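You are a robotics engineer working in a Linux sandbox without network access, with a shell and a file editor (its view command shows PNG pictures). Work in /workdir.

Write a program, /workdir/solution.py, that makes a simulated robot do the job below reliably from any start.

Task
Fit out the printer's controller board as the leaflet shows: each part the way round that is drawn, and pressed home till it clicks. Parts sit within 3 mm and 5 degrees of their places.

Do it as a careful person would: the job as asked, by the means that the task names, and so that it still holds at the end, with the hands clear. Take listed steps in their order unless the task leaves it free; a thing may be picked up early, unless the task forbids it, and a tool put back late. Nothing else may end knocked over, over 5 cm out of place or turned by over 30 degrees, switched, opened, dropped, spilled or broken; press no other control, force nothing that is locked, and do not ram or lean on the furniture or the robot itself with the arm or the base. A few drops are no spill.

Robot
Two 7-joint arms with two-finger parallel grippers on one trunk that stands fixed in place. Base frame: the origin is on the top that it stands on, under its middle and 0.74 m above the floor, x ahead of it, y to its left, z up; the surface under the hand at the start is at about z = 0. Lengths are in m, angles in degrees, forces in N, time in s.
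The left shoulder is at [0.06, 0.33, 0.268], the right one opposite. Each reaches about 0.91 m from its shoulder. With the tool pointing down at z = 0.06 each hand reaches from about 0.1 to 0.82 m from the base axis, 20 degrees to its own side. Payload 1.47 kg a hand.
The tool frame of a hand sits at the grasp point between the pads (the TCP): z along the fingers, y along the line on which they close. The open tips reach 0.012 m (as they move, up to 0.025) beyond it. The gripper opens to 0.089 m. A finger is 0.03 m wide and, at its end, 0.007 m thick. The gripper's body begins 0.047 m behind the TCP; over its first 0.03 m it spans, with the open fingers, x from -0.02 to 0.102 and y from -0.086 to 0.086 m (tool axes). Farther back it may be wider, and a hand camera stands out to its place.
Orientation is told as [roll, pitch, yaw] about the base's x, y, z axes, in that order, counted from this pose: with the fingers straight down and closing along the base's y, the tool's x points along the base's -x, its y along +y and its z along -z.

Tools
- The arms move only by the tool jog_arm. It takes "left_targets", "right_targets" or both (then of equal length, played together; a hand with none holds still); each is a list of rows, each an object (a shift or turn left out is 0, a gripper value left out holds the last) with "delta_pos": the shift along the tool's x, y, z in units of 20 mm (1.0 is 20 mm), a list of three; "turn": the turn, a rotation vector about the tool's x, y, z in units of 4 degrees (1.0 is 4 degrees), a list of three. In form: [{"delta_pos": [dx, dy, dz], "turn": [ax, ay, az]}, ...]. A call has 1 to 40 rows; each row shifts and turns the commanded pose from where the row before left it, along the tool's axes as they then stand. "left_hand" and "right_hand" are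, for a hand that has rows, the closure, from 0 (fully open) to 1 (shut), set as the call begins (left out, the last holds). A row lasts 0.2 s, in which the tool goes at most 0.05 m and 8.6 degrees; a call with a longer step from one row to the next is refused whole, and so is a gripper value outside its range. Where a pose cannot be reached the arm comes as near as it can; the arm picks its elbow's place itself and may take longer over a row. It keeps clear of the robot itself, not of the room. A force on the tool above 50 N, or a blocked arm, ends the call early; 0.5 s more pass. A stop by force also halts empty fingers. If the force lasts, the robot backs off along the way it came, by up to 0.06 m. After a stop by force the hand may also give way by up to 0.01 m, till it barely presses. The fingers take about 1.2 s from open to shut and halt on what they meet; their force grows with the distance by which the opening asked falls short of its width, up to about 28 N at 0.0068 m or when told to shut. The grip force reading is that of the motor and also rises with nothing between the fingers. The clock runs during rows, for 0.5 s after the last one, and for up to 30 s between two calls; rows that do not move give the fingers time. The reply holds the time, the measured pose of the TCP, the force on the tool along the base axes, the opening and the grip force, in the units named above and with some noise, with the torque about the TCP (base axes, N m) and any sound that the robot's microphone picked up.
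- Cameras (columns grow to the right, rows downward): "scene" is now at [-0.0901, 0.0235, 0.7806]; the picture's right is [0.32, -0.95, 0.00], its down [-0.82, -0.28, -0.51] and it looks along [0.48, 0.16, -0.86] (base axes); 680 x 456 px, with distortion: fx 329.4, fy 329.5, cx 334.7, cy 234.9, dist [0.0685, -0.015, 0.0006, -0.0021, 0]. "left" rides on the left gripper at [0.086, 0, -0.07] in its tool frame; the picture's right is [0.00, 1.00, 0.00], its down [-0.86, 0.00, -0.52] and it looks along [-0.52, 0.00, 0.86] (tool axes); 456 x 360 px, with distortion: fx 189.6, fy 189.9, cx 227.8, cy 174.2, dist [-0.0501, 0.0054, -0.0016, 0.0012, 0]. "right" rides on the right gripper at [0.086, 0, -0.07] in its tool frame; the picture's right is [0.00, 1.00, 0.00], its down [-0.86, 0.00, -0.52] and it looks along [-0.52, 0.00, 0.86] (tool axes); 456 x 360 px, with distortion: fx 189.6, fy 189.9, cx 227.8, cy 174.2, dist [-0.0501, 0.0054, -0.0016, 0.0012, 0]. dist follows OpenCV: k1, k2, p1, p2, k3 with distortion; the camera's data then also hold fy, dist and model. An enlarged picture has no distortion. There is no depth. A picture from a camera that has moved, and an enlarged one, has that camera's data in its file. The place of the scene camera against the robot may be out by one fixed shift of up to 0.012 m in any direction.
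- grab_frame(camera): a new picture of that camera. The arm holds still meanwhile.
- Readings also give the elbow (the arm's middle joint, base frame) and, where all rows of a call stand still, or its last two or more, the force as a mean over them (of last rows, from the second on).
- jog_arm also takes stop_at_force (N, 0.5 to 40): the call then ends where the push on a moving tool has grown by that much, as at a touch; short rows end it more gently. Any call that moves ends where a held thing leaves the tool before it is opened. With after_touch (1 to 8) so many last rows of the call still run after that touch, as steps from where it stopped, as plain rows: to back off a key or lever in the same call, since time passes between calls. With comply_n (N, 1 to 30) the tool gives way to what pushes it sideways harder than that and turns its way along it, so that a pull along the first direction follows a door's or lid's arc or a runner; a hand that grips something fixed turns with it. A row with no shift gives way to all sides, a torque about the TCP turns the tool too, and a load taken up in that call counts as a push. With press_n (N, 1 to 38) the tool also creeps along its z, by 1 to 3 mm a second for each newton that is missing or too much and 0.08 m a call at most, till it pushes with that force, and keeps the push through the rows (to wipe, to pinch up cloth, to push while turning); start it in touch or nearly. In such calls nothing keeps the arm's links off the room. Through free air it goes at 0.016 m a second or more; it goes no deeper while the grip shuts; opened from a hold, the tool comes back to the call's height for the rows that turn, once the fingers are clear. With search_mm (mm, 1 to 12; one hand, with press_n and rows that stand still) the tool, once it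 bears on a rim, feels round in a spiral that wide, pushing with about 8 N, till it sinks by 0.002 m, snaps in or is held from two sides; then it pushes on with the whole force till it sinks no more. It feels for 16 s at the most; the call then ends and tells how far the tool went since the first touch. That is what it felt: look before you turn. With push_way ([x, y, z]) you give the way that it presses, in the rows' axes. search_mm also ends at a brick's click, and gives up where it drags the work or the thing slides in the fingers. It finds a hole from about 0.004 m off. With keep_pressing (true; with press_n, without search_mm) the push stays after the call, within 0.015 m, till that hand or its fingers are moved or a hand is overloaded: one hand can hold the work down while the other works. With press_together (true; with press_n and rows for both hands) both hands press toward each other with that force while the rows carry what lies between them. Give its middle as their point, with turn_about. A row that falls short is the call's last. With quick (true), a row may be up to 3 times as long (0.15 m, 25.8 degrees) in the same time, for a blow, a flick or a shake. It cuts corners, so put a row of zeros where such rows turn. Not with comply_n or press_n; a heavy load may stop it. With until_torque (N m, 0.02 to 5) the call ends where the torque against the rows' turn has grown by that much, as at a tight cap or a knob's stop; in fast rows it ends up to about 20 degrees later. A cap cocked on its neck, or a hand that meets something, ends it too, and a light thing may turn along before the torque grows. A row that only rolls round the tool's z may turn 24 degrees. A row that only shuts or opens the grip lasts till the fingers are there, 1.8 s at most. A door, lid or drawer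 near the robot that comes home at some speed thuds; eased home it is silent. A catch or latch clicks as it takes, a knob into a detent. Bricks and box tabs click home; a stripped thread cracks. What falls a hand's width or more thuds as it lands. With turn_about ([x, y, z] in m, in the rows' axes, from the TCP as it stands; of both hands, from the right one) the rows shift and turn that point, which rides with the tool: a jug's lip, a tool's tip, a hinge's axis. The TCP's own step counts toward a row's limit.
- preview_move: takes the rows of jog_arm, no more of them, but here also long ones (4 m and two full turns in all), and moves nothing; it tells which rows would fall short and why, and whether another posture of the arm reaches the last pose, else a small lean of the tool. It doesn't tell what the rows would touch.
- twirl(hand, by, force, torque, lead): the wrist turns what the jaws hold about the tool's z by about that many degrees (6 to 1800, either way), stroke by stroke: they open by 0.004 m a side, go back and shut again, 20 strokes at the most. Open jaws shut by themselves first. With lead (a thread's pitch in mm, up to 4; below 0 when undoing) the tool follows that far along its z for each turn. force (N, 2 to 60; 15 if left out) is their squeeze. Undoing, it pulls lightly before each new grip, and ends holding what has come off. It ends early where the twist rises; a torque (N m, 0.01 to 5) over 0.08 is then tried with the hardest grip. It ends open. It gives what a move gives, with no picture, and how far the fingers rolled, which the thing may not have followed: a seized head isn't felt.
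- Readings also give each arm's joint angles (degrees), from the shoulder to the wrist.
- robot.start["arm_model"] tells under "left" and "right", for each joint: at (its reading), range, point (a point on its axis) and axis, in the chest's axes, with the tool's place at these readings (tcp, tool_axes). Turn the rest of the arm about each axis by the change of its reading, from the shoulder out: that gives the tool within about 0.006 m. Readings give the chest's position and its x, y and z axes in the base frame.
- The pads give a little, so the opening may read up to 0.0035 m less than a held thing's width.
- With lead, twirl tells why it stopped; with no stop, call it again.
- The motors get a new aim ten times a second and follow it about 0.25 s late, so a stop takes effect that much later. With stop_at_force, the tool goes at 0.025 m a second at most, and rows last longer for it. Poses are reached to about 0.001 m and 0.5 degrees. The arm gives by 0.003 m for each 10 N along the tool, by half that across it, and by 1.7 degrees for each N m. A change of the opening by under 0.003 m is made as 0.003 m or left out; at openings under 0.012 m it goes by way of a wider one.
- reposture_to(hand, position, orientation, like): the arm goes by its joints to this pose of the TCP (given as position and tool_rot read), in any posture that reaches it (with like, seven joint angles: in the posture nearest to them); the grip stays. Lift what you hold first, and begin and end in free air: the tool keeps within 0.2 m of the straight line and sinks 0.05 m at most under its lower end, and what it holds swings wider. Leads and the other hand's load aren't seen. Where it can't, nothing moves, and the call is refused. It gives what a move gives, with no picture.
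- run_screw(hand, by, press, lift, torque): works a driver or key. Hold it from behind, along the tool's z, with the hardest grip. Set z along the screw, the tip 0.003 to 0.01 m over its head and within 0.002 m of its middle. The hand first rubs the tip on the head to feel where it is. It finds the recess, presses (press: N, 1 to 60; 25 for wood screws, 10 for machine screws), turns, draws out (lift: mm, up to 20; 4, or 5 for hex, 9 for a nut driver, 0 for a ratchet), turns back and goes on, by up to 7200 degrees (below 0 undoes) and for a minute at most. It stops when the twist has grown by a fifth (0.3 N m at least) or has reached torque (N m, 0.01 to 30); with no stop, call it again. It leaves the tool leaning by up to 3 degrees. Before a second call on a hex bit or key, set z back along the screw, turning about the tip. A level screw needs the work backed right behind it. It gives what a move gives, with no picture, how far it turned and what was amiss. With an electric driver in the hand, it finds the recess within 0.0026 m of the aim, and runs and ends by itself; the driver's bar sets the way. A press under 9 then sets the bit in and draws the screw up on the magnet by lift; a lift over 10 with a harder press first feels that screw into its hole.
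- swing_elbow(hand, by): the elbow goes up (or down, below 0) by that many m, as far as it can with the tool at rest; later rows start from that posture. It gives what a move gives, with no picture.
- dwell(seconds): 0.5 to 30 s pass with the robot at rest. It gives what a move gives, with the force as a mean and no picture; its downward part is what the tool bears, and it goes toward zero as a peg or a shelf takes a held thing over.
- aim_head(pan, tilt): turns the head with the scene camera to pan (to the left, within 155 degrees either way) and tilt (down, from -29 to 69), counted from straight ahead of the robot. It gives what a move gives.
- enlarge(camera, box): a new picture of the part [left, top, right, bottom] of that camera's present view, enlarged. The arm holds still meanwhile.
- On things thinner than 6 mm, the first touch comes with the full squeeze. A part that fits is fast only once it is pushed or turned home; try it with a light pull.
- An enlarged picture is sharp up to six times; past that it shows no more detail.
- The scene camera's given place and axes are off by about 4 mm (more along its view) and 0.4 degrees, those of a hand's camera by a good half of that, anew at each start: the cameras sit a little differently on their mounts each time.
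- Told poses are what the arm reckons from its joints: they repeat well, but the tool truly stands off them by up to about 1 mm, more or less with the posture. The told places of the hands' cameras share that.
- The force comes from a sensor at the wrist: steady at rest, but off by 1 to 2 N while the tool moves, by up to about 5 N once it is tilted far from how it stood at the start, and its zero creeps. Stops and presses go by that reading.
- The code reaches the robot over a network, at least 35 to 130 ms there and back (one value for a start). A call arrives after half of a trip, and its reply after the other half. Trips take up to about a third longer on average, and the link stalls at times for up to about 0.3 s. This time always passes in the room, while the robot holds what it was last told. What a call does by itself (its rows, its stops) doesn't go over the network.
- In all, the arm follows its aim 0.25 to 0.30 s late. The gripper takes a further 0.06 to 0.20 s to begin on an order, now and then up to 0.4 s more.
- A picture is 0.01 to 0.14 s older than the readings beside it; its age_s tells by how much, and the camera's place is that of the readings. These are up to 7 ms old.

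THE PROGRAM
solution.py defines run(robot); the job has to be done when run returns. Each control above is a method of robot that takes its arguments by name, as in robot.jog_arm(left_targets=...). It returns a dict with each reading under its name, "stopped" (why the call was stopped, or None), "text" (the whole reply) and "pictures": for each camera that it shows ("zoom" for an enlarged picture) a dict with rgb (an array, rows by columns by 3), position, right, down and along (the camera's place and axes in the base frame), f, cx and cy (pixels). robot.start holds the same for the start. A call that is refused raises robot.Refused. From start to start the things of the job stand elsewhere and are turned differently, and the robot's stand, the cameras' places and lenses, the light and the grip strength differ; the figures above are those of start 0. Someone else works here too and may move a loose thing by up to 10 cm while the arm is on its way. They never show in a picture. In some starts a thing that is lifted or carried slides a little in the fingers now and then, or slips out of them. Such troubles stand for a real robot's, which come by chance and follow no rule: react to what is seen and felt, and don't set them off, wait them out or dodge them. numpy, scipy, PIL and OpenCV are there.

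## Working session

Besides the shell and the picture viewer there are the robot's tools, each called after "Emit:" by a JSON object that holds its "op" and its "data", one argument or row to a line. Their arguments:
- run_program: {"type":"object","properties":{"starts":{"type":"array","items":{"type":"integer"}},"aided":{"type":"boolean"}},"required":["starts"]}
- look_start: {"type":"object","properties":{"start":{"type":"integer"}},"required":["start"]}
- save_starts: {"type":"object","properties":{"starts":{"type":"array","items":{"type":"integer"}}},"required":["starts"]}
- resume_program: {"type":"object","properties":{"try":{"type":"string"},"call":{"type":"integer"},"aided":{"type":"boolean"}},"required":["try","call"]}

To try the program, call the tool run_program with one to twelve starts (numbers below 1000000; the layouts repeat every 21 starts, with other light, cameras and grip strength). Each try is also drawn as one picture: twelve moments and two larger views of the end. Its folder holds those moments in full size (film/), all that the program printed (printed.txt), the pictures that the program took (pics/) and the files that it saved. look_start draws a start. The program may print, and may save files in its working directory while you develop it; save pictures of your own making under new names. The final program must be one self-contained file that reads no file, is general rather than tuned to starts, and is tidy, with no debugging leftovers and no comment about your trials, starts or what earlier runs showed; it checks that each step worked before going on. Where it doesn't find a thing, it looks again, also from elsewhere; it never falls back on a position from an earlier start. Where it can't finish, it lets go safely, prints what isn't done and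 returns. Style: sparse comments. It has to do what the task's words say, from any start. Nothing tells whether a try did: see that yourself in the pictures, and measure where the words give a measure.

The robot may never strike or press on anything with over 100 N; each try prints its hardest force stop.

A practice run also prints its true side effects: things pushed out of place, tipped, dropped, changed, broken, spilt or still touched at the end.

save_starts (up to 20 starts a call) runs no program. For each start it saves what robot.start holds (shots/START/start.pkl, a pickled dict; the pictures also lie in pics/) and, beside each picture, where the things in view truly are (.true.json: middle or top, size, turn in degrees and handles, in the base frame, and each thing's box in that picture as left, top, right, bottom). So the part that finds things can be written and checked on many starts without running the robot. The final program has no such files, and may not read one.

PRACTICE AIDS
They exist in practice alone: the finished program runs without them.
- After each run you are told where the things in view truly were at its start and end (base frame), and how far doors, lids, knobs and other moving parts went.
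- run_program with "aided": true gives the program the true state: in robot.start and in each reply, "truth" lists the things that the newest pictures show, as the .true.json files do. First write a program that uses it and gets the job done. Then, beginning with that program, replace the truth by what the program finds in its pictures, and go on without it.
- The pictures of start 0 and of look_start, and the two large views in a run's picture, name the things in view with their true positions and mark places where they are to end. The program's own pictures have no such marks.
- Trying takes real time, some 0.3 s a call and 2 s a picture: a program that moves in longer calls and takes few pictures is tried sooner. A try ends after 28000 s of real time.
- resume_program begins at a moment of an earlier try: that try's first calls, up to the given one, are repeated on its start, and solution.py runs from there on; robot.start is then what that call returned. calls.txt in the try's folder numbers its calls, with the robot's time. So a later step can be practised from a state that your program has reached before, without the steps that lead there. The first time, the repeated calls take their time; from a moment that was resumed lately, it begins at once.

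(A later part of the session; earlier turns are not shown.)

```bash
cd /workdir && cat src/l_main.py src/k_skills.py
```

```text
# ---------------------------------------------------------------- the job

def get_ready(rig):
    """Lifts the hands, calibrates their cameras and finds the things."""
    rows = {f'{arm.hand}_targets': [{'delta_pos': [0, 0, (arm.T[2, 3] - 0.4) / 0.08]}] * 4 for arm in rig.arms}
    rig.call('jog_arm', **rows)
    for arm in rig.arms:
        arm.aim = arm.T
        arm.calibrate()
    for view in ((10, 56), (30, 50), (-15, 50)):
        if missing(rig, BOARD) or missing(rig, LEAFLET):
            survey(rig, *view)
    if missing(rig, BOARD):
        raise Trouble('the board is not to be seen')


def withdraw(rig):
    """Takes the hands out of close quarters after something went wrong."""
    for arm in sorted(rig.arms, key=lambda arm: bool(arm.load)):
        try:
            if not arm.load and arm.width > MM and arm.reading('grip_force') > 5:
                arm.grip(arm.width + 0.008)
            hand, mate = (place(one.T, one.balls()) for one in (arm, arm.other))
            room = min(apart(hand, mate), arm.space().room(hand) - 0.02)
            if room < 0.02 or room < 0.08 and arm.space().hand_room(backed(arm.T, 0.08), arm.width) > room + 0.02:
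                arm.back_off(0.08)
        except Trouble as trouble:
            note('while withdrawing', trouble)  #D
            continue


def advance(rig, plan):
    """Takes the next step toward having a part on the plan's seat."""
    arm = next((arm for arm in rig.arms if arm.load), None)
    if not arm:
        return fetch(rig, plan)
    if arm.load.misses < 3 and (plan.kind.large or not arm.load.astray):
        ways = list(seatings(arm, plan.kind, plan.seat, arm.hold))
        if ways:
            return insert(arm, *min(ways, key=lambda way: effort(arm, way[1]) + rig.jitter()))
        ways = list(itertools.islice(meeting(arm, arm.load, arm.hold, plan.takes(arm.other)), 10))
        if ways:
            return hand_over(arm, *min(ways, key=lambda way: effort(arm, way[0]) + effort(arm.other, way[1].q) + 2 * way[1].grip.cost))
    return put_down(arm, plan)


def fitted(rig, kind):
    return sum(thing.kind is kind for thing in rig.on_board())


def fill(rig, kind, seat):
    """Gets one more part of this kind home, on that seat."""
    count = fitted(rig, kind)
    rig.count_troubles(0)
    note('==', kind.name, count, 'real', int(time.time() - _D['t0']))  #D
    for _ in range(50):
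        try:
            advance(rig, Plan(rig, kind, seat))
        except Trouble as trouble:
            note('TROUBLE', trouble)  #D
            rig.count_troubles(rig.troubles + trouble.weight)
            withdraw(rig)
            if rig.troubles > 16:
                raise trouble
        if fitted(rig, kind) > count:
            return
    raise Trouble(f'no {kind.name} could be fitted')


def finish(rig):
    """Lays down whatever is still held, and takes the hands away."""
    for arm in sorted(rig.arms, key=lambda arm: not arm.load):
        for _ in range(3):
            try:
                if arm.load:
                    put_down(arm, Plan(rig, arm.load.kind, None), onward=False)
                arm.park()
                break
            except Trouble:
                withdraw(rig)


def run(robot):
    rig = Rig(robot)
    try:
        get_ready(rig)
        for kind in STEPS:
            for seat in kind.seats:
                fill(rig, kind, seat)
    except Trouble as trouble:
        print(f'Stopped: {trouble}.')
    finish(rig)
    left = [f'{kind.count - fitted(rig, kind)} {kind.name}' for kind in STEPS if fitted(rig, kind) < kind.count]
    print(f'Not fitted: {", ".join(left)}.' if left else 'All parts are fitted.')


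# ---------------------------------------------------------------- handling

def depth(thing, grip):
    """How far a thing reaches in between the fingers."""
    inmost = apply(grip.held, corners(thing.shape.lo, thing.shape.hi))[:, 2].min()
    return min(tip_reach(grip.width) - inmost, 0.03)


def shut(arm, thing, grip):
    """Closes the fingers on a thing and makes sure that they have it; one that lay astray may be had anyhow."""
    arm.grip(0)
    note('shut', arm.hand, thing.kind.name, arm.width * 1000, 'for', grip.width * 1000, 'F', arm.reading('grip_force'), arm.force, diff(thing.T @ inv(grip.held), arm.T))  #D
    anyhow = thing.astray and not thing.kind.large
    if not (arm.width > 1.2 * MM if anyhow else -min(0.004, grip.width / 2) < arm.width - grip.width < 0.002):
        raise Trouble(f'the fingers did not close on the {thing.kind.name}')
    thing.rebase(arm)
    thing.own[1, 3] += (apply(grip.held, thing.shape.middle) - apply(thing.own, thing.shape.middle))[1]
    arm.holds_at, thing.misses = arm.width, 0


def lift(arm):
    """Lifts the load, aslant if something overhangs it, and by feel if it may be caught."""
    thing, space = arm.load, arm.space()
    pts = apply(thing.own, thing.shape.rough.edges[:, :3])
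    balls = np.vstack([hand_balls(arm.width), np.c_[pts, np.zeros(len(pts))]])
    ways = sorted(disc_of_shifts(0.6, 0.3) + Z, key=norm)
    way = next((way for way in ways if space.room(place(shifted(arm.T, spaced(0.012, 0.1, 0.007)[:, None] * way), balls)).min() > MM), Z)
    top = shifted(arm.T, 0.1 * way)
    if (thing.astray or norm(way) > 1) and arm.feel(shifted(arm.T, 0.04 * way), 0.004, 7):
        raise arm.rig.lose(thing, 'is caught')
    arm.toward(top, step=0.02)


def pick(way, thing, first):
    """Takes up a loose thing; the hand is over it, and first is a picture from there."""
    arm, grip, kind = way.arm, way.grip, thing.kind
    over = backed(thing.T @ inv(grip.held), 0.105)
    if gap(arm.T, over) > 0.008:
        arm.go(over, tolerance=4, still=0)
    arm.go(backed(thing.T @ inv(grip.held), depth(thing, grip) + 0.008 + 0.006 * thing.astray), width=way.opening)
    pics = [first, arm.look(thing.middle, thing.shape.radius + 0.008)]
    keep('pick ' + thing.kind.name, pics[1], tool=arm.T, T0=thing.T, first=bare(first))  #D
    if thing.base:
        thing.T = shake_in(pics[1], thing, 2.5)
    lean = 0.7 if thing.lies_flat else 3
    found = sharpen(pics, thing, doubt((3, 3, 1.5 if thing.level is None else 0.6), (lean, lean, 5)))
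    if found < (0.25 if thing.astray else 0.4):
        raise Trouble(f'the {kind.name} has moved')
    target = thing.T @ inv(grip.held)
    touch = thing.lies_flat and lowest(target, grip.width) < thing.level + 0.0015
    if arm.feel(backed(target, 0.002 * touch), 0.004, 5):
        note('met', diff(target, arm.T), depth(thing, grip) * 1000)  #D
        if not thing.astray or gap(arm.T, target) > depth(thing, grip) - 0.002:
            raise Trouble('the fingers met something')
        target, touch = backed(arm.T, 0.0005), False
    elif touch and arm.feel(shifted(target, -0.003 * Z), 0.0008, 3):
        ground = lowest(arm.T, arm.width) - thing.level
        note('touch', diff(target, arm.T), ground * 1000, arm.force, v=2)  #D
        if ground > 0.0025:
            raise Trouble('the fingers met something')
        target, thing.T = shifted(target, ground * Z), shifted(thing.T, ground * Z)
    if touch or gap(arm.T, target) > 1.3 * MM:
        arm.go(target)
    shut(arm, thing, grip)
    lift(arm)
    check_load(arm)


def drag(rig, thing):
    """Slides a thing into the open with the shut finger tips."""
    found = (thing.astray or rig.troubles > 3) and not thing.kind.large and not thing.base and dragging(rig, thing)
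    if not found:
        raise Trouble(f'there is no way to take up a {thing.kind.name}')
    (arm, path, q), believed = found, thing.T
    note('drag', thing.kind.name, thing.middle * 1000, diff(path[0], path[-1]))  #D
    arm.travel(q)
    arm.grip(OPEN)
    look_around(arm, thing)
    if gap(believed, thing.T) > 0.004:
        return
    arm.go(backed(path[0], 0.012), width=0)
    if not arm.feel(backed(path[0], -0.004), 0.001, 3) or gap(arm.T, path[0]) > 0.004:
        raise rig.lose(thing, 'is not under the finger tips')
    note('on', diff(path[0], arm.T), arm.force)  #D
    arm.jog(between(path[0], path[-1], np.linspace(0, 1, 21)[1:]) @ inv(path[0]) @ arm.aim, press_n=5)
    note('dragged', diff(path[-1], arm.T), arm.force)  #D
    thing.T = path[-1] @ inv(path[0]) @ thing.T
    arm.back_off(0.1)


def fetch(rig, plan):
    """Has a close look at a loose part, and takes it up if the plan for it still holds."""
    kind = plan.kind
    if missing(rig, kind):
        search(rig, kind)
    loose = [thing for thing in rig.all(kind) if thing.base is not rig.board]
    for thing in loose:
        if thing.misses > (0 if thing.astray else 1):
            raise rig.lose(thing.base or thing, 'has to be looked at anew')
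    loose = [thing for thing in loose if thing.astray] or loose
    if kind is CARD and loose[0].base and loose[0].vague:
        read_card(rig, loose[0])
    thing, way = plan.pick(sorted(loose, key=lambda thing: (thing.misses, thing.vague, norm(thing.middle - rig.board.middle))))
    if not way:
        return drag(rig, thing)
    note('way', kind.name, thing.middle * 1000, way.arm.hand, 'open', way.opening * 1000, way.grip.width * 1000, 'tilt', np.degrees(np.arccos(-(thing.T @ inv(way.grip.held))[2, 2].clip(-1, 1))))  #D
    arm, believed = way.arm, thing.T
    arm.travel(way.q)
    first = look_around(arm, thing)
    path = np.array([backed(thing.T @ inv(way.grip.held), by) for by in (0.105, 0.05, 0)])
    way = reach(arm, thing, way.grip)
    if way and gap(arm.T, path[0]) < 0.04 and angle(arm.T, path[0]) < 20 and arm.space(thing).along(arm.q, path, way.opening) is not None:
        thing.misses += 1
        pick(way, thing, first)
    elif gap(believed, thing.T) < 0.002 and angle(believed, thing.T) < 3:
        arm.barred.append(arm.q)
        raise Trouble(f'the {kind.name} can not be taken up from here')


def hand_over(giver, q, way):
    """Passes the part to the other hand, which takes it by its top."""
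    thing, taker, grip = giver.load, way.arm, way.grip
    giver.travel(q)
    if check_load(giver):
        return
    taker.travel(way.q)
    thing.misses += 1
    first = taker.look(thing.middle, thing.shape.radius + 0.012)
    keep('meet ' + thing.kind.name, first, tool=taker.T, T0=thing.T)  #D
    seen = Thing(thing.kind, shake_in(first, thing, 6), level=None)
    spread = doubt((1.5, 1.5, 1.5), (1.5, 1.5, 1.5))
    sharpen([first.of(thing)], seen, spread)
    taker.go(backed(seen.T @ inv(grip.held), depth(seen, grip) + 0.007), width=way.opening)
    pic = taker.look(seen.middle, seen.shape.radius + 0.008)
    keep('take ' + thing.kind.name, pic, tool=taker.T, T0=seen.T)  #D
    if sharpen([first.of(thing), pic.of(thing)], seen, spread) < 0.3:
        raise Trouble(f'the {thing.kind.name} is not where the other hand should have it')
    note('meet', diff(thing.T, seen.T), v=2)  #D
    target = seen.T @ inv(grip.held)
    if taker.feel(target, 0.003, 4):
        raise Trouble('the hands met')
    if gap(taker.T, target) > 1.3 * MM:
        taker.go(target)
    thing.T = seen.T
    shut(taker, thing, grip)
    giver.grip(giver.width + 0.008)
    giver.back_off(0.09)
    check_load(taker)


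def put_down(arm, plan, onward=True):
    """Lays the load on a free place on the table."""
    thing, kind = arm.load, arm.load.kind
    found = onward and plan.lay_by(arm, thing, arm.hold) or plan.lay_by(arm, thing, arm.hold, False)
    if not found:
        raise Trouble(f'there is no place to lay the {kind.name} down')
    rest, there, way = found
    note('lay', kind.name, there[:3, 3] * 1000, 'up', there[2, :3], 'tool', (there @ inv(thing.own))[2, 2])  #D
    tool = there @ inv(thing.own)
    arm.travel(way.q)
    check_load(arm)
    low = min(lowest(tool, arm.width), apply(tool @ thing.own, thing.shape.edges[:, :3])[:, 2].min())
    arm.go(shifted(tool, ((0.025 if thing.astray else 0.008) - low) * Z), tolerance=3)
    arm.feel(shifted(tool, (-0.006 - low) * Z), 0.001, 3)
    thing.base, thing.own, thing.level, thing.misses = None, rest, 0.0, 0
    arm.grip(way.opening)
    arm.back_off(0.1)


# ---------------------------------------------------------------- fitting

def push(arm, forces, zero, sink, rocking=None):
    """Pushes straight down, harder step by step, till a click is heard or the tool has sunk so far; returns how far it sank.

    rocking is a frame about which the tool tips to and fro at each step, which frees a part that is wedged.
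    """
    clicks, start = arm.rig.clicks, arm.T[2, 3]
    for force, rock in itertools.product(forces, range(1 + (rocking is not None))):
        stopped = arm.rock(rocking, 2) if rock else arm.bear(force, zero)
        note('rock' if rock else 'push', force, arm.force - zero, (arm.T[2, 3] - start) * 1000, arm.rig.clicks - clicks, v=2)  #D
        if stopped or arm.rig.clicks > clicks or start - arm.T[2, 3] > sink:
            break
    return start - arm.T[2, 3]


def lower(arm, by, zero):
    """Lowers the load by so much at most, giving way to the side, till it bears firmly or clicks."""
    clicks, floor = arm.rig.clicks, arm.T[2, 3] - by
    for _ in range(6):
        touched = arm.feel(shifted(arm.aim, (floor - arm.aim[2, 3]) * Z), 0.0008, 7)
        note('lower', touched, (arm.T[2, 3] - floor) * 1000, arm.force - zero, v=2)  #D
        if not touched or arm.rig.clicks > clicks or push(arm, (9, 12), zero, 0.0015) < 0.0009 or arm.rig.clicks > clicks:
            return


def press_home(arm, thing):
    """Presses on a part that stands in its seat with the shut fingers; returns whether it clicked or is felt to be home."""
    kind, clicks = thing.kind, arm.rig.clicks
    top = 0.0075 if kind is BRIDGE else kind.shape.hi[2]
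    turns = thing.T @ pose(rot(2, np.arange(0, 360, 90)) @ DOWN, (top + tip_reach(0)) * Z)
    home = turns[angle(turns, arm.T).argmin()]
    for attempt in range(3):
        arm.go(backed(home, kind.travel + 0.003))
        arm.grip(0)
        zero = arm.force
        touched = arm.feel(backed(home, -0.002), 0.0008, 3)
        proud = arm.T[2, 3] - home[2, 3]
        note('proud', kind.name, proud * 1000, touched, diff(home, arm.T))  #D
        if not touched or proud > kind.travel - 0.0005:
            return False
        if attempt:
            proud -= push(arm, (12, 20, 28, 36), zero, proud + 0.0015, shifted(thing.T, (top + proud) * Z))
        if arm.rig.clicks == clicks:
            proud -= push(arm, (15, 23, 30, 36, 41, 45, 48, 51)[3 * bool(attempt):], zero, proud + 0.0025)
        note('pressed', kind.name, proud * 1000, arm.rig.clicks - clicks)  #D
        arm.relax()
        if arm.rig.clicks > clicks:
            return True
    return abs(proud) < 0.0012


class Fitting:
    """The fitting of the part that an arm holds into the seat at T."""

    def __init__(self, arm, T):
        self.arm, self.thing, self.kind, self.board = arm, arm.load, arm.load.kind, arm.rig.board
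        self.seat = inv(self.board.T) @ T
        self.clicks, self.zero = arm.rig.clicks, None

    @property
    def rim(self):
        return self.board.T @ shifted(self.seat, self.kind.travel * Z)

    @property
    def height(self):
        """How far the part's foot is above the rim."""
        return (self.thing.T - self.rim)[2, 3]

    @property
    def clicked(self):
        return self.arm.rig.clicks > self.clicks

    def over(self, height, aside=np.zeros(3)):
        """The pose of the tool that holds the part so high over the rim, and so far aside in the board's axes."""
        return shifted(self.rim, self.board.T[:3, :3] @ (aside + height * Z)) @ inv(self.thing.own)

    def close_up(self):
        pic = self.arm.look(apply(self.rim, 0.01 * Z), self.kind.shape.radius + 0.018)
        keep('seat ' + self.kind.name, pic, T0=self.board.T, tool=self.arm.T, held=self.thing.own, seat=self.seat)  #D
        return pic

    def fit_board(self, pics, spread):
        pics[-1].blockers[self.thing] = self.thing.shape, self.thing.T
        if sharpen(pics, self.board, spread) < 0.35 and not self.kind.large:
            raise Trouble('the board is not where it was')

    def land(self, wide):
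        """Sets the foot on the rim, beside the seat: that gives the depth, which one camera can't tell closely.

        Returns False if the part has moved in the fingers.
        """
        arm, thing, beside = self.arm, self.thing, self.kind.beside
        arm.go(self.over(0.009, beside), still=2)
        self.zero, close = arm.force, self.close_up()
        if check_load(arm, close):
            return False
        self.fit_board([wide, close], doubt((1, 1, 0.7), (0.15, 0.15, 0.5)))
        arm.go(self.over(0.007, beside))
        if not arm.feel(self.over(-0.004, beside), 0.0006, 2.5) or self.height > 0.0055:
            raise Trouble(f'the {self.kind.name} does not land on the rim of its seat')
        note('rim', self.kind.name, arm.hand, self.height * 1000)  #D
        thing.T = shifted(thing.T, -self.height * Z)
        return True

    def enter(self, nudge):
        """Lines the part up with its seat and pushes it in as far as the fingers' hold allows; returns whether it stands."""
        arm, thing, kind = self.arm, self.thing, self.kind
        close = self.close_up()
        sharpen([close], thing, doubt((1, 0.5, 0.05), (1, 2, 1), arm.T[:3, :3]))
        self.fit_board([close], doubt((1, 1, 0), (0, 0, 0.15)))
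        aside = nudge * unit((inv(self.board.T) @ arm.T)[:3, 0] * (1, 1, 0))
        arm.jog([shifted(arm.aim, (0.002 - self.height) * Z), self.over(0.002, aside)])
        note('aim', diff(self.over(0.002, aside), arm.T), v=2)  #D
        lower(arm, kind.travel + 0.004, self.zero)
        note('lowered', kind.name, self.height * 1000, 'of', kind.travel * 1000, diff(self.over(self.height), arm.T), arm.force - self.zero, arm.rig.clicks - self.clicks)  #D
        for _ in range(3):
            if not self.clicked and kind is not PILLAR and self.height < -0.6 * MM:
                if self.height > -3 * MM:
                    push(arm, (15, 18, 21, 24), self.zero, self.height + 3.3 * MM, self.rim)
                else:
                    push(arm, (17,), self.zero, 1)
            arm.relax()
            if self.clicked:
                return True
            check_load(arm)
            note('in', kind.name, self.height * 1000, diff(self.board.T @ self.seat, thing.T))  #D
            if not -2.5 * MM < self.height < -0.6 * MM:
                break
        enough = 3 * MM - kind.travel if kind is PILLAR else -1.7 * MM
        return -3 * MM - kind.travel < self.height < enough and thing.T[2, 2] > (0.9995 if kind.large else 0.99)

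    def let_go(self):
        """Leaves the part in its seat, and presses it home unless it has clicked or needs no pressing."""
        arm, thing = self.arm, self.thing
        inmost, standing = depth(thing, arm.hold), thing.T
        thing.base, thing.own = self.board, self.seat
        try:
            arm.grip(arm.width + 0.005)
            if not self.clicked and self.kind is not PILLAR:
                arm.back_off(inmost + 0.005)
                if not press_home(arm, thing):
                    raise Trouble(f'the {self.kind.name} does not click home')
        except Trouble:
            thing.base, thing.own, thing.level, thing.misses = None, standing, None, 0
            raise
        finally:
            arm.back_off(0.08)


def peek(arm):
    """Shifts a wide load across the board, so that the hand's camera sees past it."""
    for by in (0.07, -0.12):
        path = shifted(arm.T, np.linspace(0, by, 4)[:, None] * arm.rig.board.T[:3, 1])
        space = arm.space(other=arm.other.q)
        if space.room(place(path, arm.balls())).min() > 0.01 and space.along(arm.q, path, arm.width) is not None:
            return arm.toward(path[-1])


def insert(arm, T, q):
    """Sets the load into its seat, which is at T, and presses it home."""
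    fitting, thing, kind = Fitting(arm, T), arm.load, arm.load.kind
    arm.travel(q)
    above, slid = arm.T, check_load(arm)
    if kind.large:
        peek(arm)
    wide = find_board(arm, arm.rig.board.middle if kind.large else T[:3, 3])
    if slid or gap(above, fitting.over(0.07)) > 0.025 or angle(above, fitting.over(0)) > 10:
        return
    if kind.large:
        arm.toward(above, still=0)
    thing.misses += 1
    if not fitting.land(wide):
        return arm.back_off(0.062)
    if not any(fitting.enter(nudge * MM) for nudge in (0, 0.9, -0.9)):
        arm.toward(shifted(arm.T, (0.005 - min(fitting.height, 0)) * Z), step=0.004)
        raise Trouble(f'the {kind.name} does not go in')
    fitting.let_go()
    show('fitted', [(arm.look(thing.middle, kind.shape.radius + 0.01).of(thing), thing.shape, thing.T)])  #D
    note('FITTED', kind.name, [(t['name'], t['centre'], t['yaw'], t['tilt']) for t in _D['truth'] if norm(np.array(t['centre']) - thing.middle) < 0.012], thing.middle * 1000, heading(thing.T))  #D
```

```bash
cd /workdir && cat src/i_plan.py src/h_find.py
```

```text
# ---------------------------------------------------------------- planning

PAD, PLATE = 0.0145, 0.016
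Grip = collections.namedtuple('Grip', 'held width cost')
Reach = collections.namedtuple('Reach', 'arm grip opening q')


def backed(T, by):
    return T @ pose(p=-by * Z)


def lowest(T, width):
    hand = place(T, hand_balls(width))
    return (hand[:, 2] - hand[:, 3]).min()


def effort(arm, q):
    return strain(arm.hand, q) + norm(q - arm.q) / 250


def clasp(shape, R, tip, cost):
    """The grip with the tool's axes R and the middle of its tips near a point, both in the thing's frame; None if poor."""
    pts = (np.vstack([shape.edges[:, :3], shape.faces[:, :3]]) - tip) @ R
    pts = pts[(np.abs(pts[:, 0]) < PAD) & (np.abs(pts[:, 1]) < 0.04) & (pts[:, 2] < -0.6 * MM)]
    if len(pts) < 8:
        return None
    lo, hi = pts[:, 1].min(), pts[:, 1].max()
    sides = [pts[np.abs(pts[:, 1] - end) < 0.8 * MM][:, ::2] for end in (lo, hi)]
    patch = (np.min([side.max(0) for side in sides], 0) - np.max([side.min(0) for side in sides], 0)) / MM
    if hi - lo > 0.06 or patch.min() < 0.8 or patch.max() < 3:
        return None
    tool = pose(R, tip + R @ (0, (lo + hi) / 2, -tip_reach(hi - lo)))
    return Grip(inv(tool), hi - lo, cost + 2 - np.prod(np.minimum(patch, 12)) ** 0.5 / 6)


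def best_first(grips):
    return sorted(filter(None, grips), key=lambda grip: grip.cost)


@functools.lru_cache
def top_grips(kind):
    """Grips from above, with which a part can be fitted."""
    grips = []
    for top, yaw, aside in itertools.product(kind.tops, range(0, 360, 30 if kind is PILLAR else 90), (0, 0.007, -0.007)):
        R = rot(2, yaw) @ DOWN
        if not (kind is CARD and yaw % 180 or kind is BRIDGE and aside):
            grips.append(clasp(kind.shape, R, top * Z + aside * R[:, 0], abs(aside) * 120))
    return best_first(grips)


def tip_height(thing):
    """How low the finger tips go to take a loose thing."""
    height = apply(thing.T, thing.shape.edges[:, :3])[:, 2]
    return max(height.min(), thing.level or 0) + np.clip(0.25 * np.ptp(height) - 0.001, 0.0003, 0.0025), height.max() - 0.02


def around(thing, things):
    return Space('left', [other for other in things if other is not thing], np.zeros((0, 4)), [thing.middle])


def free_grips(thing, others=()):
    """Grips for a thing however it lies, each as deep as the things around it allow."""
    T, shape, space, grips, lines = thing.T, thing.shape, around(thing, others), [], []
    floor, enough = tip_height(thing)
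    for axis in np.swapaxes(thing.kind.alike[:, :3, :3], 1, 2).reshape(-1, 3) @ T[:3, :3].T:
        lines += [way for way in (axis, -axis) if abs(way[2]) < 0.75 and all(way @ line < 0.99 for line in lines)]
    asides = np.array([0, 20, -20, 42, -42, 70, -70] if thing.kind.large else range(-18, 19, 6)) * MM
    for across, tilt, aside in itertools.product(lines, (0, 15, -15, 30, -30, 45, -45), asides):
        down = unit(across * across[2] - Z)
        R = np.c_[np.cross(across, down), across, down] @ rot(1, tilt)
        tip = thing.middle + aside * np.cross(across, down)
        tip += down * (max(floor + PLATE * abs(R[2, 0]), enough) - tip[2]) / down[2]
        for short in np.arange(0, 0.022, 0.0015):
            cost = np.degrees(np.arccos(min(-R[2, 2], 1))) / 15 + abs(aside) * 40 + short * 100
            grip = clasp(shape, T[:3, :3].T @ R, apply(inv(T), tip - short * R[:, 2]), cost)
            if not grip or fits(space, T @ inv(grip.held), grip.width, 0.006):
                grips.append(grip)
                break
    return best_first(grips)


def fits(space, T, width, play):
    """Whether the hand has room at T to close from this play onto this width."""
    return lowest(T, width) > -0.5 * MM and min(space.hand_room(T, w, table=False) for w in (width, width + play)) > 0


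def low_grips(thing):
    """Grips for a thing that does not stand upright, which leave its top free for the other hand."""
    T, kind = thing.T, thing.kind
    if kind.large:
        return [grip for grip in free_grips(thing) if beside(grip, top_grips(kind))]
    tip = thing.middle + T[:3, 2] * (kind.waist - PLATE - kind.shape.middle[2])
    tip[2] = max(tip_height(thing))
    tools = T[:3, :3].T @ rot(2, np.degrees(np.arctan2(T[1, 2], T[0, 2])) + np.array([0, 180])) @ DOWN
    return best_first(clasp(kind.shape, R, apply(inv(T), tip), 0) for R in tools if abs(R[2, 0]) > 0.9)


def beside(grip, takes):
    """Those of the grips for the other hand that this grip leaves room for."""
    giving = place(inv(grip.held), np.vstack([hand_balls(grip.width), hand_balls(grip.width + 0.008)]))
    return [take for take in takes if min(apart(place(backed(inv(take.held), by), hand_balls(take.width + 0.008)), giving)
                                          for by in (0, 0.02, 0.05)) > 0.3 * MM]


def upright(T):
    return T[2, 2] > 0.9


@functools.lru_cache
def stands(kind):
    """The ways in which a part can be laid down, each with whether it can then be taken up for good."""
    rests = [rest @ alike for rest in kind.rests for alike in kind.alike]
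    return [(rest, upright(rest) or bool(low_grips(Thing(kind, rest)))) for rest in rests]


def layings(kind, grip, onward=True):
    """The ways (rest, pose when let go) to lay a part down from this grip. It may be let go a little askew or high."""
    ways, most = [], 3 if kind.large else 20 if onward else 60
    for rest in (rest for rest, handy in stands(kind) if handy or not onward):
        down = (rest @ inv(grip.held))[:3, 2]
        lean, mid = np.degrees(np.arccos(np.clip(-down[2], -1, 1))), apply(rest, kind.shape.middle)
        askew = Rotation.from_rotvec(unit(np.cross(Z, down)) * np.clip(lean - 40, 0, most), degrees=True).as_matrix()
        freed = pose(askew, mid) @ shifted(rest, -mid)
        drop = max(-lowest(freed @ inv(grip.held), grip.width + 0.008), 0)
        if lean < 42 + most and drop < (0.007 if onward else 0.02):
            ways.append((lean + drop / MM + 30 * kind.large * (not upright(rest)), rest, shifted(freed, drop * Z)))
    return [way[1:] for way in sorted(ways, key=lambda way: way[0])]


def approach(space, T, width, rise, table=True, way=None):
    """Poses from T back along the tool's axis, or another way, if the hand is clear at all of them."""
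    path = shifted(T, np.linspace(0, rise, 5)[:, None] * (-T[:3, 2] if way is None else way))
    room = space.hand_room(path, width, table)
    return path[::2] if room[0] > 0 and room[1:].min() > 0.001 and room[-1] > 0.008 else None


def reach(arm, thing, grip, T=None):
    """How the arm comes at a thing on the table (or at T, where it will lie) for this grip; None if it can't."""
    space, tool = arm.space(thing), (thing.T if T is None else T) @ inv(grip.held)
    if norm(tool[:3, 3] - SHOULDER[arm.hand]) > 0.98 or T is None and not fits(space, tool, grip.width, 0):
        return None
    for play in (0.012, 0.007, 0.004):
        path = approach(space, tool, grip.width + play + 0.002, 0.105, table=False)
        if path is not None:
            qs = space.stance(path, arm.q, grip.width)
            return None if qs is None else Reach(arm, grip._replace(cost=grip.cost + 1 - 80 * play), grip.width + play, qs[-1])
    return None


def dragging(rig, thing):
    """How shut finger tips can slide a hemmed-in thing to where it can be gripped: (arm, tool poses, posture); or None."""
    space, grips = around(thing, rig.things), free_grips(thing)[:12]
    pts = apply(thing.T, thing.shape.rough.faces[:, :3])
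    top, body = pose(p=np.r_[thing.middle[:2], pts[:, 2].max()]), np.c_[0.9 * pts + 0.1 * thing.middle, np.zeros(len(pts))]
    tips = [top @ pose(rot(2, yaw) @ DOWN) @ pose(p=(aside, 0, -tip_reach(0)))
            for aside in (0, 0.007, -0.007, 0.014, -0.014) for yaw in range(0, 360, 15)]
    tips = [tip for tip in tips if space.hand_room(tip, 0, False) > 0.0005]
    steps = grid(*[np.arange(-0.096, 0.097, 0.006)] * 2, np.arange(-45, 46, 15))
    for step in sorted(steps[norm(steps[:, :2]) > 0.009], key=lambda step: norm(step * (1, 1, 0.0004))):
        moves = top @ flat(*np.linspace(0, step, 9).T) @ inv(top)
        off_board = (np.abs(apply(inv(rig.board.T) @ moves[-1], thing.middle)[:2]) > (0.098, 0.055)).any()
        if off_board and thing.middle[2] > DECK or space.room(place(moves[1:], body), False).min() <= 0:
            continue
        if all(space.hand_room(shifted(moves[-1] @ thing.T @ inv(grip.held), 0.003 * Z), grip.width + 0.01, False) < 0.003 for grip in grips):
            continue
        for tip, arm in itertools.product((tip for tip in tips if space.hand_room(moves @ tip, 0, False).min() > 0.0005), rig.arms):
            down = approach(arm.space(thing), tip, 0, 0.105, False)
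            qs = None if down is None else arm.space(thing).stance([*down[::-1], *moves[::4] @ tip], arm.q, 0)
            if qs is not None:
                return arm, moves @ tip, qs[0]
    return None


def seatings(arm, kind, seat, grip):
    """Yields the ways (pose of the part, posture over it) in which the arm can bring a part home in this grip."""
    space, square = arm.space(), grip.held[2, 2] < -0.96 and norm(inv(grip.held)[:2, 3]) < 0.015
    for T in arm.rig.board.T @ seat @ kind.alike:
        tool = T @ inv(grip.held)
        path = approach(space, tool, grip.width + 0.003, kind.travel + 0.07, way=Z) if square else None
        qs = None if path is None else space.stance(path, arm.q, grip.width)
        if qs is not None:
            yield T, qs[-1]


def open_spots(rig, spots, cost, *ignored):
    """The best few of these places on the table, by their cost and the room around them, with that room."""
    things = [thing for thing in rig.things if thing not in ignored and thing.base not in rig.arms]
    room = Space('left', things, np.vstack([column_balls(hand) for hand in HANDS]), rig.area).room
    room = np.min([room(np.c_[spots + z * Z, np.zeros(len(spots))][:, None], False) for z in (0.01, 0.1)], 0)
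    chosen = []
    for i in np.argsort(cost - np.minimum(room, 0.085) + rig.rng.normal(0, 0.002 + 0.005 * rig.troubles, len(cost))):
        if len(chosen) < 12 and all(norm(spots[i] - p) > 0.05 for p, _ in chosen):
            chosen.append((spots[i], room[i]))
    return chosen


def meeting(giver, thing, grip, takes):
    """Yields where the other arm can take the part over, in one of the given grips: (giver's posture, Reach)."""
    taker, shape, takes = giver.other, thing.shape, beside(grip, takes)
    if not takes:
        return
    spaces = giver.space(thing), taker.space(thing)
    body, inward = hand_balls(0.03)[:len(BODY)], -np.sign(SHOULDER[giver.hand][1])
    spots = grid(np.arange(0.3, 0.6, 0.03), np.arange(-0.15, 0.16, 0.03), [0])
    for spot, room in open_spots(giver.rig, spots, 0.3 * norm(spots - 0.42 * X), thing)[:5]:
        for ahead, roll in itertools.product((-0.2, -0.7, 0.3), (0, 20, -20)):
            aims = unit(np.array([[ahead, inward, -1], [ahead, -inward, -1]])) @ rot(0, roll)
            R = Rotation.align_vectors([*aims, Z], [grip.held[2, :3], -Z, grip.held[0, :3]], (1, 1, 0.01))[0].as_matrix()
            T = pose(R, spot + ((0.13 if room > 0.04 else 0.18) + 0.12 * thing.kind.large) * Z - R @ shape.middle)
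            path = approach(spaces[0], T @ inv(grip.held), grip.width + 0.008, 0.09)
            qs = None if path is None or spaces[0].hand_room(path[0], 0.04) < 0.025 else spaces[0].stance(path, giver.q, grip.width)
            if qs is None:
                continue
            space = taker.space(thing)
            space.balls = np.vstack([space.balls, arm_balls(giver.hand, qs[0]) + (0, 0, 0, 0.01), place(path[0], body)])
            for take in takes[:4]:
                way = approach(space, T @ inv(take.held), take.width + 0.008, 0.07)
                ts = None if way is None or spaces[1].hand_room(way[0], 0.04) < 0.025 else space.stance(way, taker.q, take.width)
                if ts is not None:
                    yield qs[0], Reach(taker, take, take.width + 0.008, ts[-1])


class Plan:
    """The choices for bringing a part of one kind to one seat."""

    def __init__(self, rig, kind, seat):
        self.rig, self.kind, self.seat = rig, kind, seat
        self.takes = functools.lru_cache(self.takes)

    def takes(self, arm):
        """The grips in which this arm can fit the part; their cost includes its strain in doing so."""
        grips = []
        for grip in top_grips(self.kind):
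            strains = [strain(arm.hand, q) for _, q in itertools.islice(seatings(arm, self.kind, self.seat, grip), 2)]
            grips.append(strains and grip._replace(cost=grip.cost + 0.6 * min(strains)))
        return best_first(grips)

    def last_pick(self, thing, laid=None):
        """The best pick of the thing, as it lies or will be laid, from which it gets to the seat without being put down."""
        T = thing.T if laid is None else laid
        if upright(T):
            options = [(arm, grip) for arm in self.rig.arms for grip in self.takes(arm)]
        else:
            options = [(arm, grip._replace(cost=grip.cost + self.takes(arm.other)[0].cost))
                       for grip in low_grips(Thing(self.kind, T)) for arm in self.rig.arms if self.takes(arm.other)]
        for way in self.ranked(thing, options, laid):
            if upright(T) or any(meeting(way.arm, thing, way.grip, self.takes(way.arm.other))):
                return way
        return None

    def ranked(self, thing, options, T=None, most=8):
        options = sorted(options, key=lambda option: option[1].cost)
        ways = itertools.islice(filter(None, (reach(arm, thing, grip, T) for arm, grip in options)), most)
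        return sorted(ways, key=lambda way: way.grip.cost + 0.6 * effort(way.arm, way.q) + self.rig.jitter())

    def lay_by(self, arm, thing, grip, onward=True):
        """Where to lay the thing, held in this grip, so that it can go on to the seat: (rest, pose, Reach); or None."""
        spots = self.rig.bare
        far = np.array([norm((spots - SHOULDER[hand])[:, :2]) for hand in HANDS])
        cost = 0.15 * norm(spots - 0.36 * X) + 0.5 * np.maximum(far.max(0) - 0.58, 0.28 - far.min(0)).clip(0)
        spots = [spot for spot, room in open_spots(self.rig, spots, cost, thing) if room > 0.02 + thing.shape.radius]
        for (rest, freed), spot in itertools.product(layings(self.kind, grip, onward)[:2], spots):
            for turn in flat(spot[0], spot[1], self.rig.rng.permutation(np.arange(0, 360, 45))):
                way = reach(arm, thing, grip, turn @ freed)
                if way and (not onward or self.last_pick(thing, turn @ rest)):
                    return turn @ rest, turn @ freed, way
        return None

    def pick(self, things):
        """Which of the things to take up, and how: for good if that can be done, else to lay it somewhere handier."""
        for thing in things:
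            way = self.last_pick(thing) if self.kind.large or not thing.astray else None
            if way:
                return thing, way
        grips = functools.lru_cache(lambda thing: free_grips(thing, self.rig.things))
        for onward, thing in itertools.product((True, False), things):
            options = [(arm, grip) for grip in grips(thing) if layings(self.kind, grip, onward) for arm in self.rig.arms]
            for way in self.ranked(thing, options):
                if self.lay_by(way.arm, thing, way.grip, onward):
                    return thing, way
        return things[0], None


# ---------------------------------------------------------------- finding things

def missing(rig, kind):
    return kind.count - len(rig.all(kind))


def taken(rig, point, margin):
    """Whether a place on the table lies on or beside a known thing or the robot's feet."""
    if min(norm((point - foot)[:2]) for foot in (*SHOULDER.values(), np.zeros(3))) < 0.058 + margin:
        return True
    for thing in rig.things:
        for T, lo, hi in boxes_of(thing):
            local = apply(inv(T), point)
            if norm(local - np.clip(local, lo, hi)) < margin:
                return True
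    return False


def losses(rig, thing):
    """How often such a thing has been expected at this place in vain."""
    return sum(lost.kind is thing.kind and norm((lost.middle - thing.middle)[:2]) < 0.015 for lost in rig.lost)


def spot(rig, pic, at, radius, vague=False):
    """Takes note of the missing things that the picture shows within radius of a place."""
    for kind in (LEAFLET, BOARD, BRIDGE, HOLDER):
        if missing(rig, kind) and (vague or kind is not LEAFLET):
            mark, T, _ = sweep(pic, kind, at, radius)
            note('sweep', kind.name, mark, T[:3, 3] * 1000 if T is not None else '')  #D
            if mark > 0.6:
                thing = Thing(kind, T, vague=vague)
                rig.things.append(thing)
                pic.blockers[thing] = kind.shape, T
                if kind is HOLDER and missing(rig, CARD):
                    rig.things.append(Thing(CARD, T @ CARD_SLOT, thing, vague=True))
    finds = []
    for kind in STEPS:
        if missing(rig, kind) and not kind.large:
            places = [p for p in hints(pic, kind, at, radius)[:150] if p[0] > -0.08 and not taken(rig, p + 0.008 * Z, 0.002)]
            finds += [(*locate(pic, kind, p, 0.012, kind.usual if vague else kind.rests), kind)
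                      for p in places[:50 if kind is PILLAR else missing(rig, kind) + 7]]
    for mark, T, _, kind in sorted(finds, key=lambda find: -find[0]):
        thing = Thing(kind, T, vague=vague)
        if mark > 0.3: note('find', kind.name, mark, thing.middle * 1000, missing(rig, kind), taken(rig, thing.middle, 0.003), v=2)  #D
        mark -= 0.3 * losses(rig, thing)
        if mark > 0.5 and missing(rig, kind) and not taken(rig, thing.middle, 0.003) and (kind is not CARD or likeness(pic, kind, T) > 0.12):
            thing.mark = mark  #D
            rig.things.append(thing)
    for thing in rig.things:
        thing.settle()


def bare_places(rig, pic):
    """Places amid the parts where the picture shows nothing but the table."""
    spots = grid(np.arange(0.1, 0.62, 0.015), np.arange(-0.4, 0.4, 0.015), [0])
    patch = disc_of_shifts(0.025, 0.005)
    spots = spots[pic.shows(spots) & pic.framed(spots, 60)]
    u, v = np.moveaxis(pic.project(spots[:, None] + patch), -1, 0).astype(int)
    tones = np.log(pic.rgb[v.clip(0, pic.size[1] - 1), u.clip(0, pic.size[0] - 1)] + 5.0)
    tone, even = np.median(tones, 1), np.ptp(tones, axis=1).max(1) < 0.3
    amid = np.min([norm(spots - thing.middle) for thing in rig.things if thing.kind is not LEAFLET], 0)
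    table = np.median(tone[even & (amid < 0.1)], 0)
    return spots[even & (amid < 0.2) & (np.ptp(tone - table, axis=1) < 0.12) & (np.abs(tone - table).max(1) < 0.45)]


def work_places(rig):
    """Places on the table where a part might lie."""
    spots = grid(np.arange(0, 0.95, 0.04), np.arange(-0.9, 0.9, 0.04), [0])
    near = np.min([norm(spots - p * (1, 1, 0)) for p in rig.area], 0) < 0.18
    return np.array([p for p in spots[near] if not taken(rig, p + 0.005 * Z, 0.015)])


def survey(rig, pan=10, tilt=56):
    """Looks the table over with the head's camera."""
    for arm in rig.arms:
        arm.park()
    rig.call('aim_head', pan=pan, tilt=tilt)
    pic = rig.overview('scene')
    keep('overview', pic)  #D
    spot(rig, pic, np.array([0.4, 0.05, 0]), 0.65, vague=True)
    if rig.all(BOARD):
        rig.extent = rig.area
        rig.bare, places = bare_places(rig, pic), work_places(rig)
        rig.unseen = places[~np.all([pic.shows(places + 0.015 * way, 10) for way in (X, Y, -X, -Y)], 0)]
    return pic


def vantage(rig, point, distance, yaws=np.arange(0, 360, 30)):
    """Brings a hand to where its camera faces the point from that distance; returns the arm, or None if neither can."""
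    options = []
    for arm in rig.arms:
        space, outward = arm.space(), unit(np.cross(point - SHOULDER[arm.hand], Z))
        for lean, yaw in itertools.product((0, 25), yaws):
            R = Rotation.from_rotvec(lean * outward, degrees=True).as_matrix() @ rot(2, yaw) @ DOWN
            T = pose(R, point - R @ apply(arm.mount, distance * Z))
            steep = -(T @ arm.mount)[2, 2]
            qs = space.stance([T], arm.q, OPEN) if steep > 0.6 and space.hand_room(T, OPEN) > 0.03 else None
            if qs is not None:
                options.append((effort(arm, qs[0]) - 3 * steep + rig.jitter(), arm, qs[0]))
    if not options:
        return None
    _, arm, q = min(options, key=lambda option: option[0])
    arm.travel(q)
    arm.grip(OPEN)
    return arm


def unblocked(rig, pic, kind):
    """The picture as a view of a fallen thing; a large one lies on top of the others."""
    return pic.of(*rig.things) if kind.large else pic


def suspects(rig, pic, kind, at):
    """Where a fallen thing may lie near a place, on the table or on a large thing; the likeliest first."""
    half, view = 0.15 if kind.large else 0.05, unblocked(rig, pic, kind)
    tiles = list(disc_of_shifts(0.3 - half, 2 * half) + at)
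    for thing in rig.things:
        sides = [spaced(lo, hi, 1.4 * half) for lo, hi in zip(thing.shape.lo[:2], thing.shape.hi)]
        tiles += list(apply(thing.T, grid(*sides, LEDGES.get(thing.kind, ()))))
    finds = []
    for tile in (tile for tile in tiles if view.framed(tile, -half / view.pixel(tile))):
        for T in comb(view, kind, tile, half, 2):
            mark, T, seen = refine(view, kind.bulk.rough, T, doubt((3, 3, 0.5), (10, 10, 10)))
            finds.append((likeness(view, kind, T) + 0.1 * mark * seen, Thing(kind, T, level=tile[2])))
    seen, chosen = [thing.middle for thing in rig.all(kind)], []
    for _, thing in sorted(finds, key=lambda find: -find[0]):
        if len(chosen) < 10 and all(norm(np.cross(thing.middle - p, unit(p - view.eye))) > 0.011 for p in seen):
            seen.append(thing.middle)
            thing.T = tumble(view, kind.bulk, [thing.T])[0]
            chosen.append((likeness(view, kind, thing.T) * 0.6 ** losses(rig, thing), thing))
    note('suspects', kind.name, *[(round(float(m), 2), (t.middle * 1000).astype(int).tolist()) for m, t in sorted(chosen, key=lambda find: -find[0])[:4]])  #D
    return [thing for mark, thing in sorted(chosen, key=lambda find: -find[0]) if mark > 0.03]


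def fallen(kind, T):
    """A thing that was measured at T, put flat on the table or the board if it nearly is."""
    thing = Thing(kind, max(T @ flat(0, 0, np.arange(360)), key=lambda T: T[2, 0]) if kind is PILLAR else T, level=None)
    ground = DECK * (thing.middle[2] > DECK and not kind.large)
    rest = thing.flattened(ground)
    if angle(rest, thing.T) < 7 and thing.middle[2] < apply(rest, kind.shape.middle)[2] + 0.004:
        return Thing(kind, rest, level=ground)
    return Thing(kind, shifted(T, max(ground - apply(T, kind.shape.edges[:, :3])[:, 2].min(), 0) * Z * (ground == 0)), level=None)


def buried(rig, thing):
    """The share of a thing's surface that would lie inside other things."""
    pts = apply(thing.T, thing.shape.rough.faces[:, :3])
    inside = np.zeros(len(pts), bool)
    for other in rig.things:
        local = apply(inv(other.T), pts)[:, None]
        inside |= ((local > other.shape.bounds[:, 0] + MM) & (local < other.shape.bounds[:, 1] - MM)).all(2).any(1)
    return inside.mean()


def examine(rig, suspect):
    """Looks at a suspect from two sides; if it is a missing thing, takes note of how it lies."""
    kind, pics, yaws = suspect.kind, [], np.arange(0, 360, 30)
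    for _ in range(2):
        arm = vantage(rig, suspect.middle, 0.19 + kind.shape.radius, yaws)
        if arm:
            pics.append(unblocked(rig, arm.look(suspect.middle, kind.shape.radius + 0.035), kind))
            yaws = heading(arm.T) + np.array([60, 90, 120, -60, -90, -120])
            keep('examine ' + kind.name, pics[-1], T0=suspect.T, level=suspect.level, truth=_D['truth'])  #D
    mark, T = gauge([pics[0], pics[-1]], kind, suspect.middle * (1, 1, 0) + suspect.level * Z) if pics else (0, suspect.T)
    thing = fallen(kind, T)
    note('examine', kind.name, mark, thing.middle * 1000, 'up', thing.T[2, :3], 'level', thing.level, 'buried', buried(rig, thing), [(t['name'], t['centre'], t['tilt']) for t in _D['truth'] if norm(np.array(t['centre']) - thing.middle) < 0.02])  #D
    show('examine %.2f' % mark, [(pic, kind.shape, T) for pic in pics])  #D
    if mark > 0.1 and buried(rig, thing) < 0.25:
        rig.things.append(thing)
    else:
        rig.lost.append(suspect)


def search(rig, kind):
    """Looks for a missing thing with the hands' cameras: first where the view was blocked or it was lost, then all over."""
    count, last = missing(rig, kind), [lost.middle * (1, 1, 0) for lost in rig.lost if lost.kind is kind][-1:]
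    for _ in range(14):
        if not len(rig.unseen):
            survey(rig, *rig.rng.uniform((-10, 48), (30, 64)))
            rig.unseen = work_places(rig)
        if missing(rig, kind) < count:
            return
        crowd = (norm(rig.unseen[:, None] - rig.unseen) < 0.15).sum(1)
        at = rig.unseen[np.argmax(crowd / (0.05 + norm(rig.unseen - last)) if last else crowd)]
        rig.unseen = rig.unseen[norm(rig.unseen - at) > 0.07]
        note('search', kind.name, at * 1000, len(rig.unseen))  #D
        arm = vantage(rig, at, 0.33)
        if not arm:
            continue
        pic = rig.overview(arm.hand)
        keep('search', pic, at=at, truth=_D['truth'])  #D
        rig.unseen = rig.unseen[~pic.shows(rig.unseen, 20) | (norm(rig.unseen - at) > 0.25)]
        if last and pic.framed(rig.board.middle, 40):
            follow_up(rig, pic, rig.board, 0.02)
        for suspect in suspects(rig, pic, kind, at)[:2] if last else ():
            if missing(rig, kind) == count:
                examine(rig, suspect)
        spot(rig, pic, at, 0.3)
    if missing(rig, kind) == count:
        raise Absence(f'no {kind.name} is to be seen')
```

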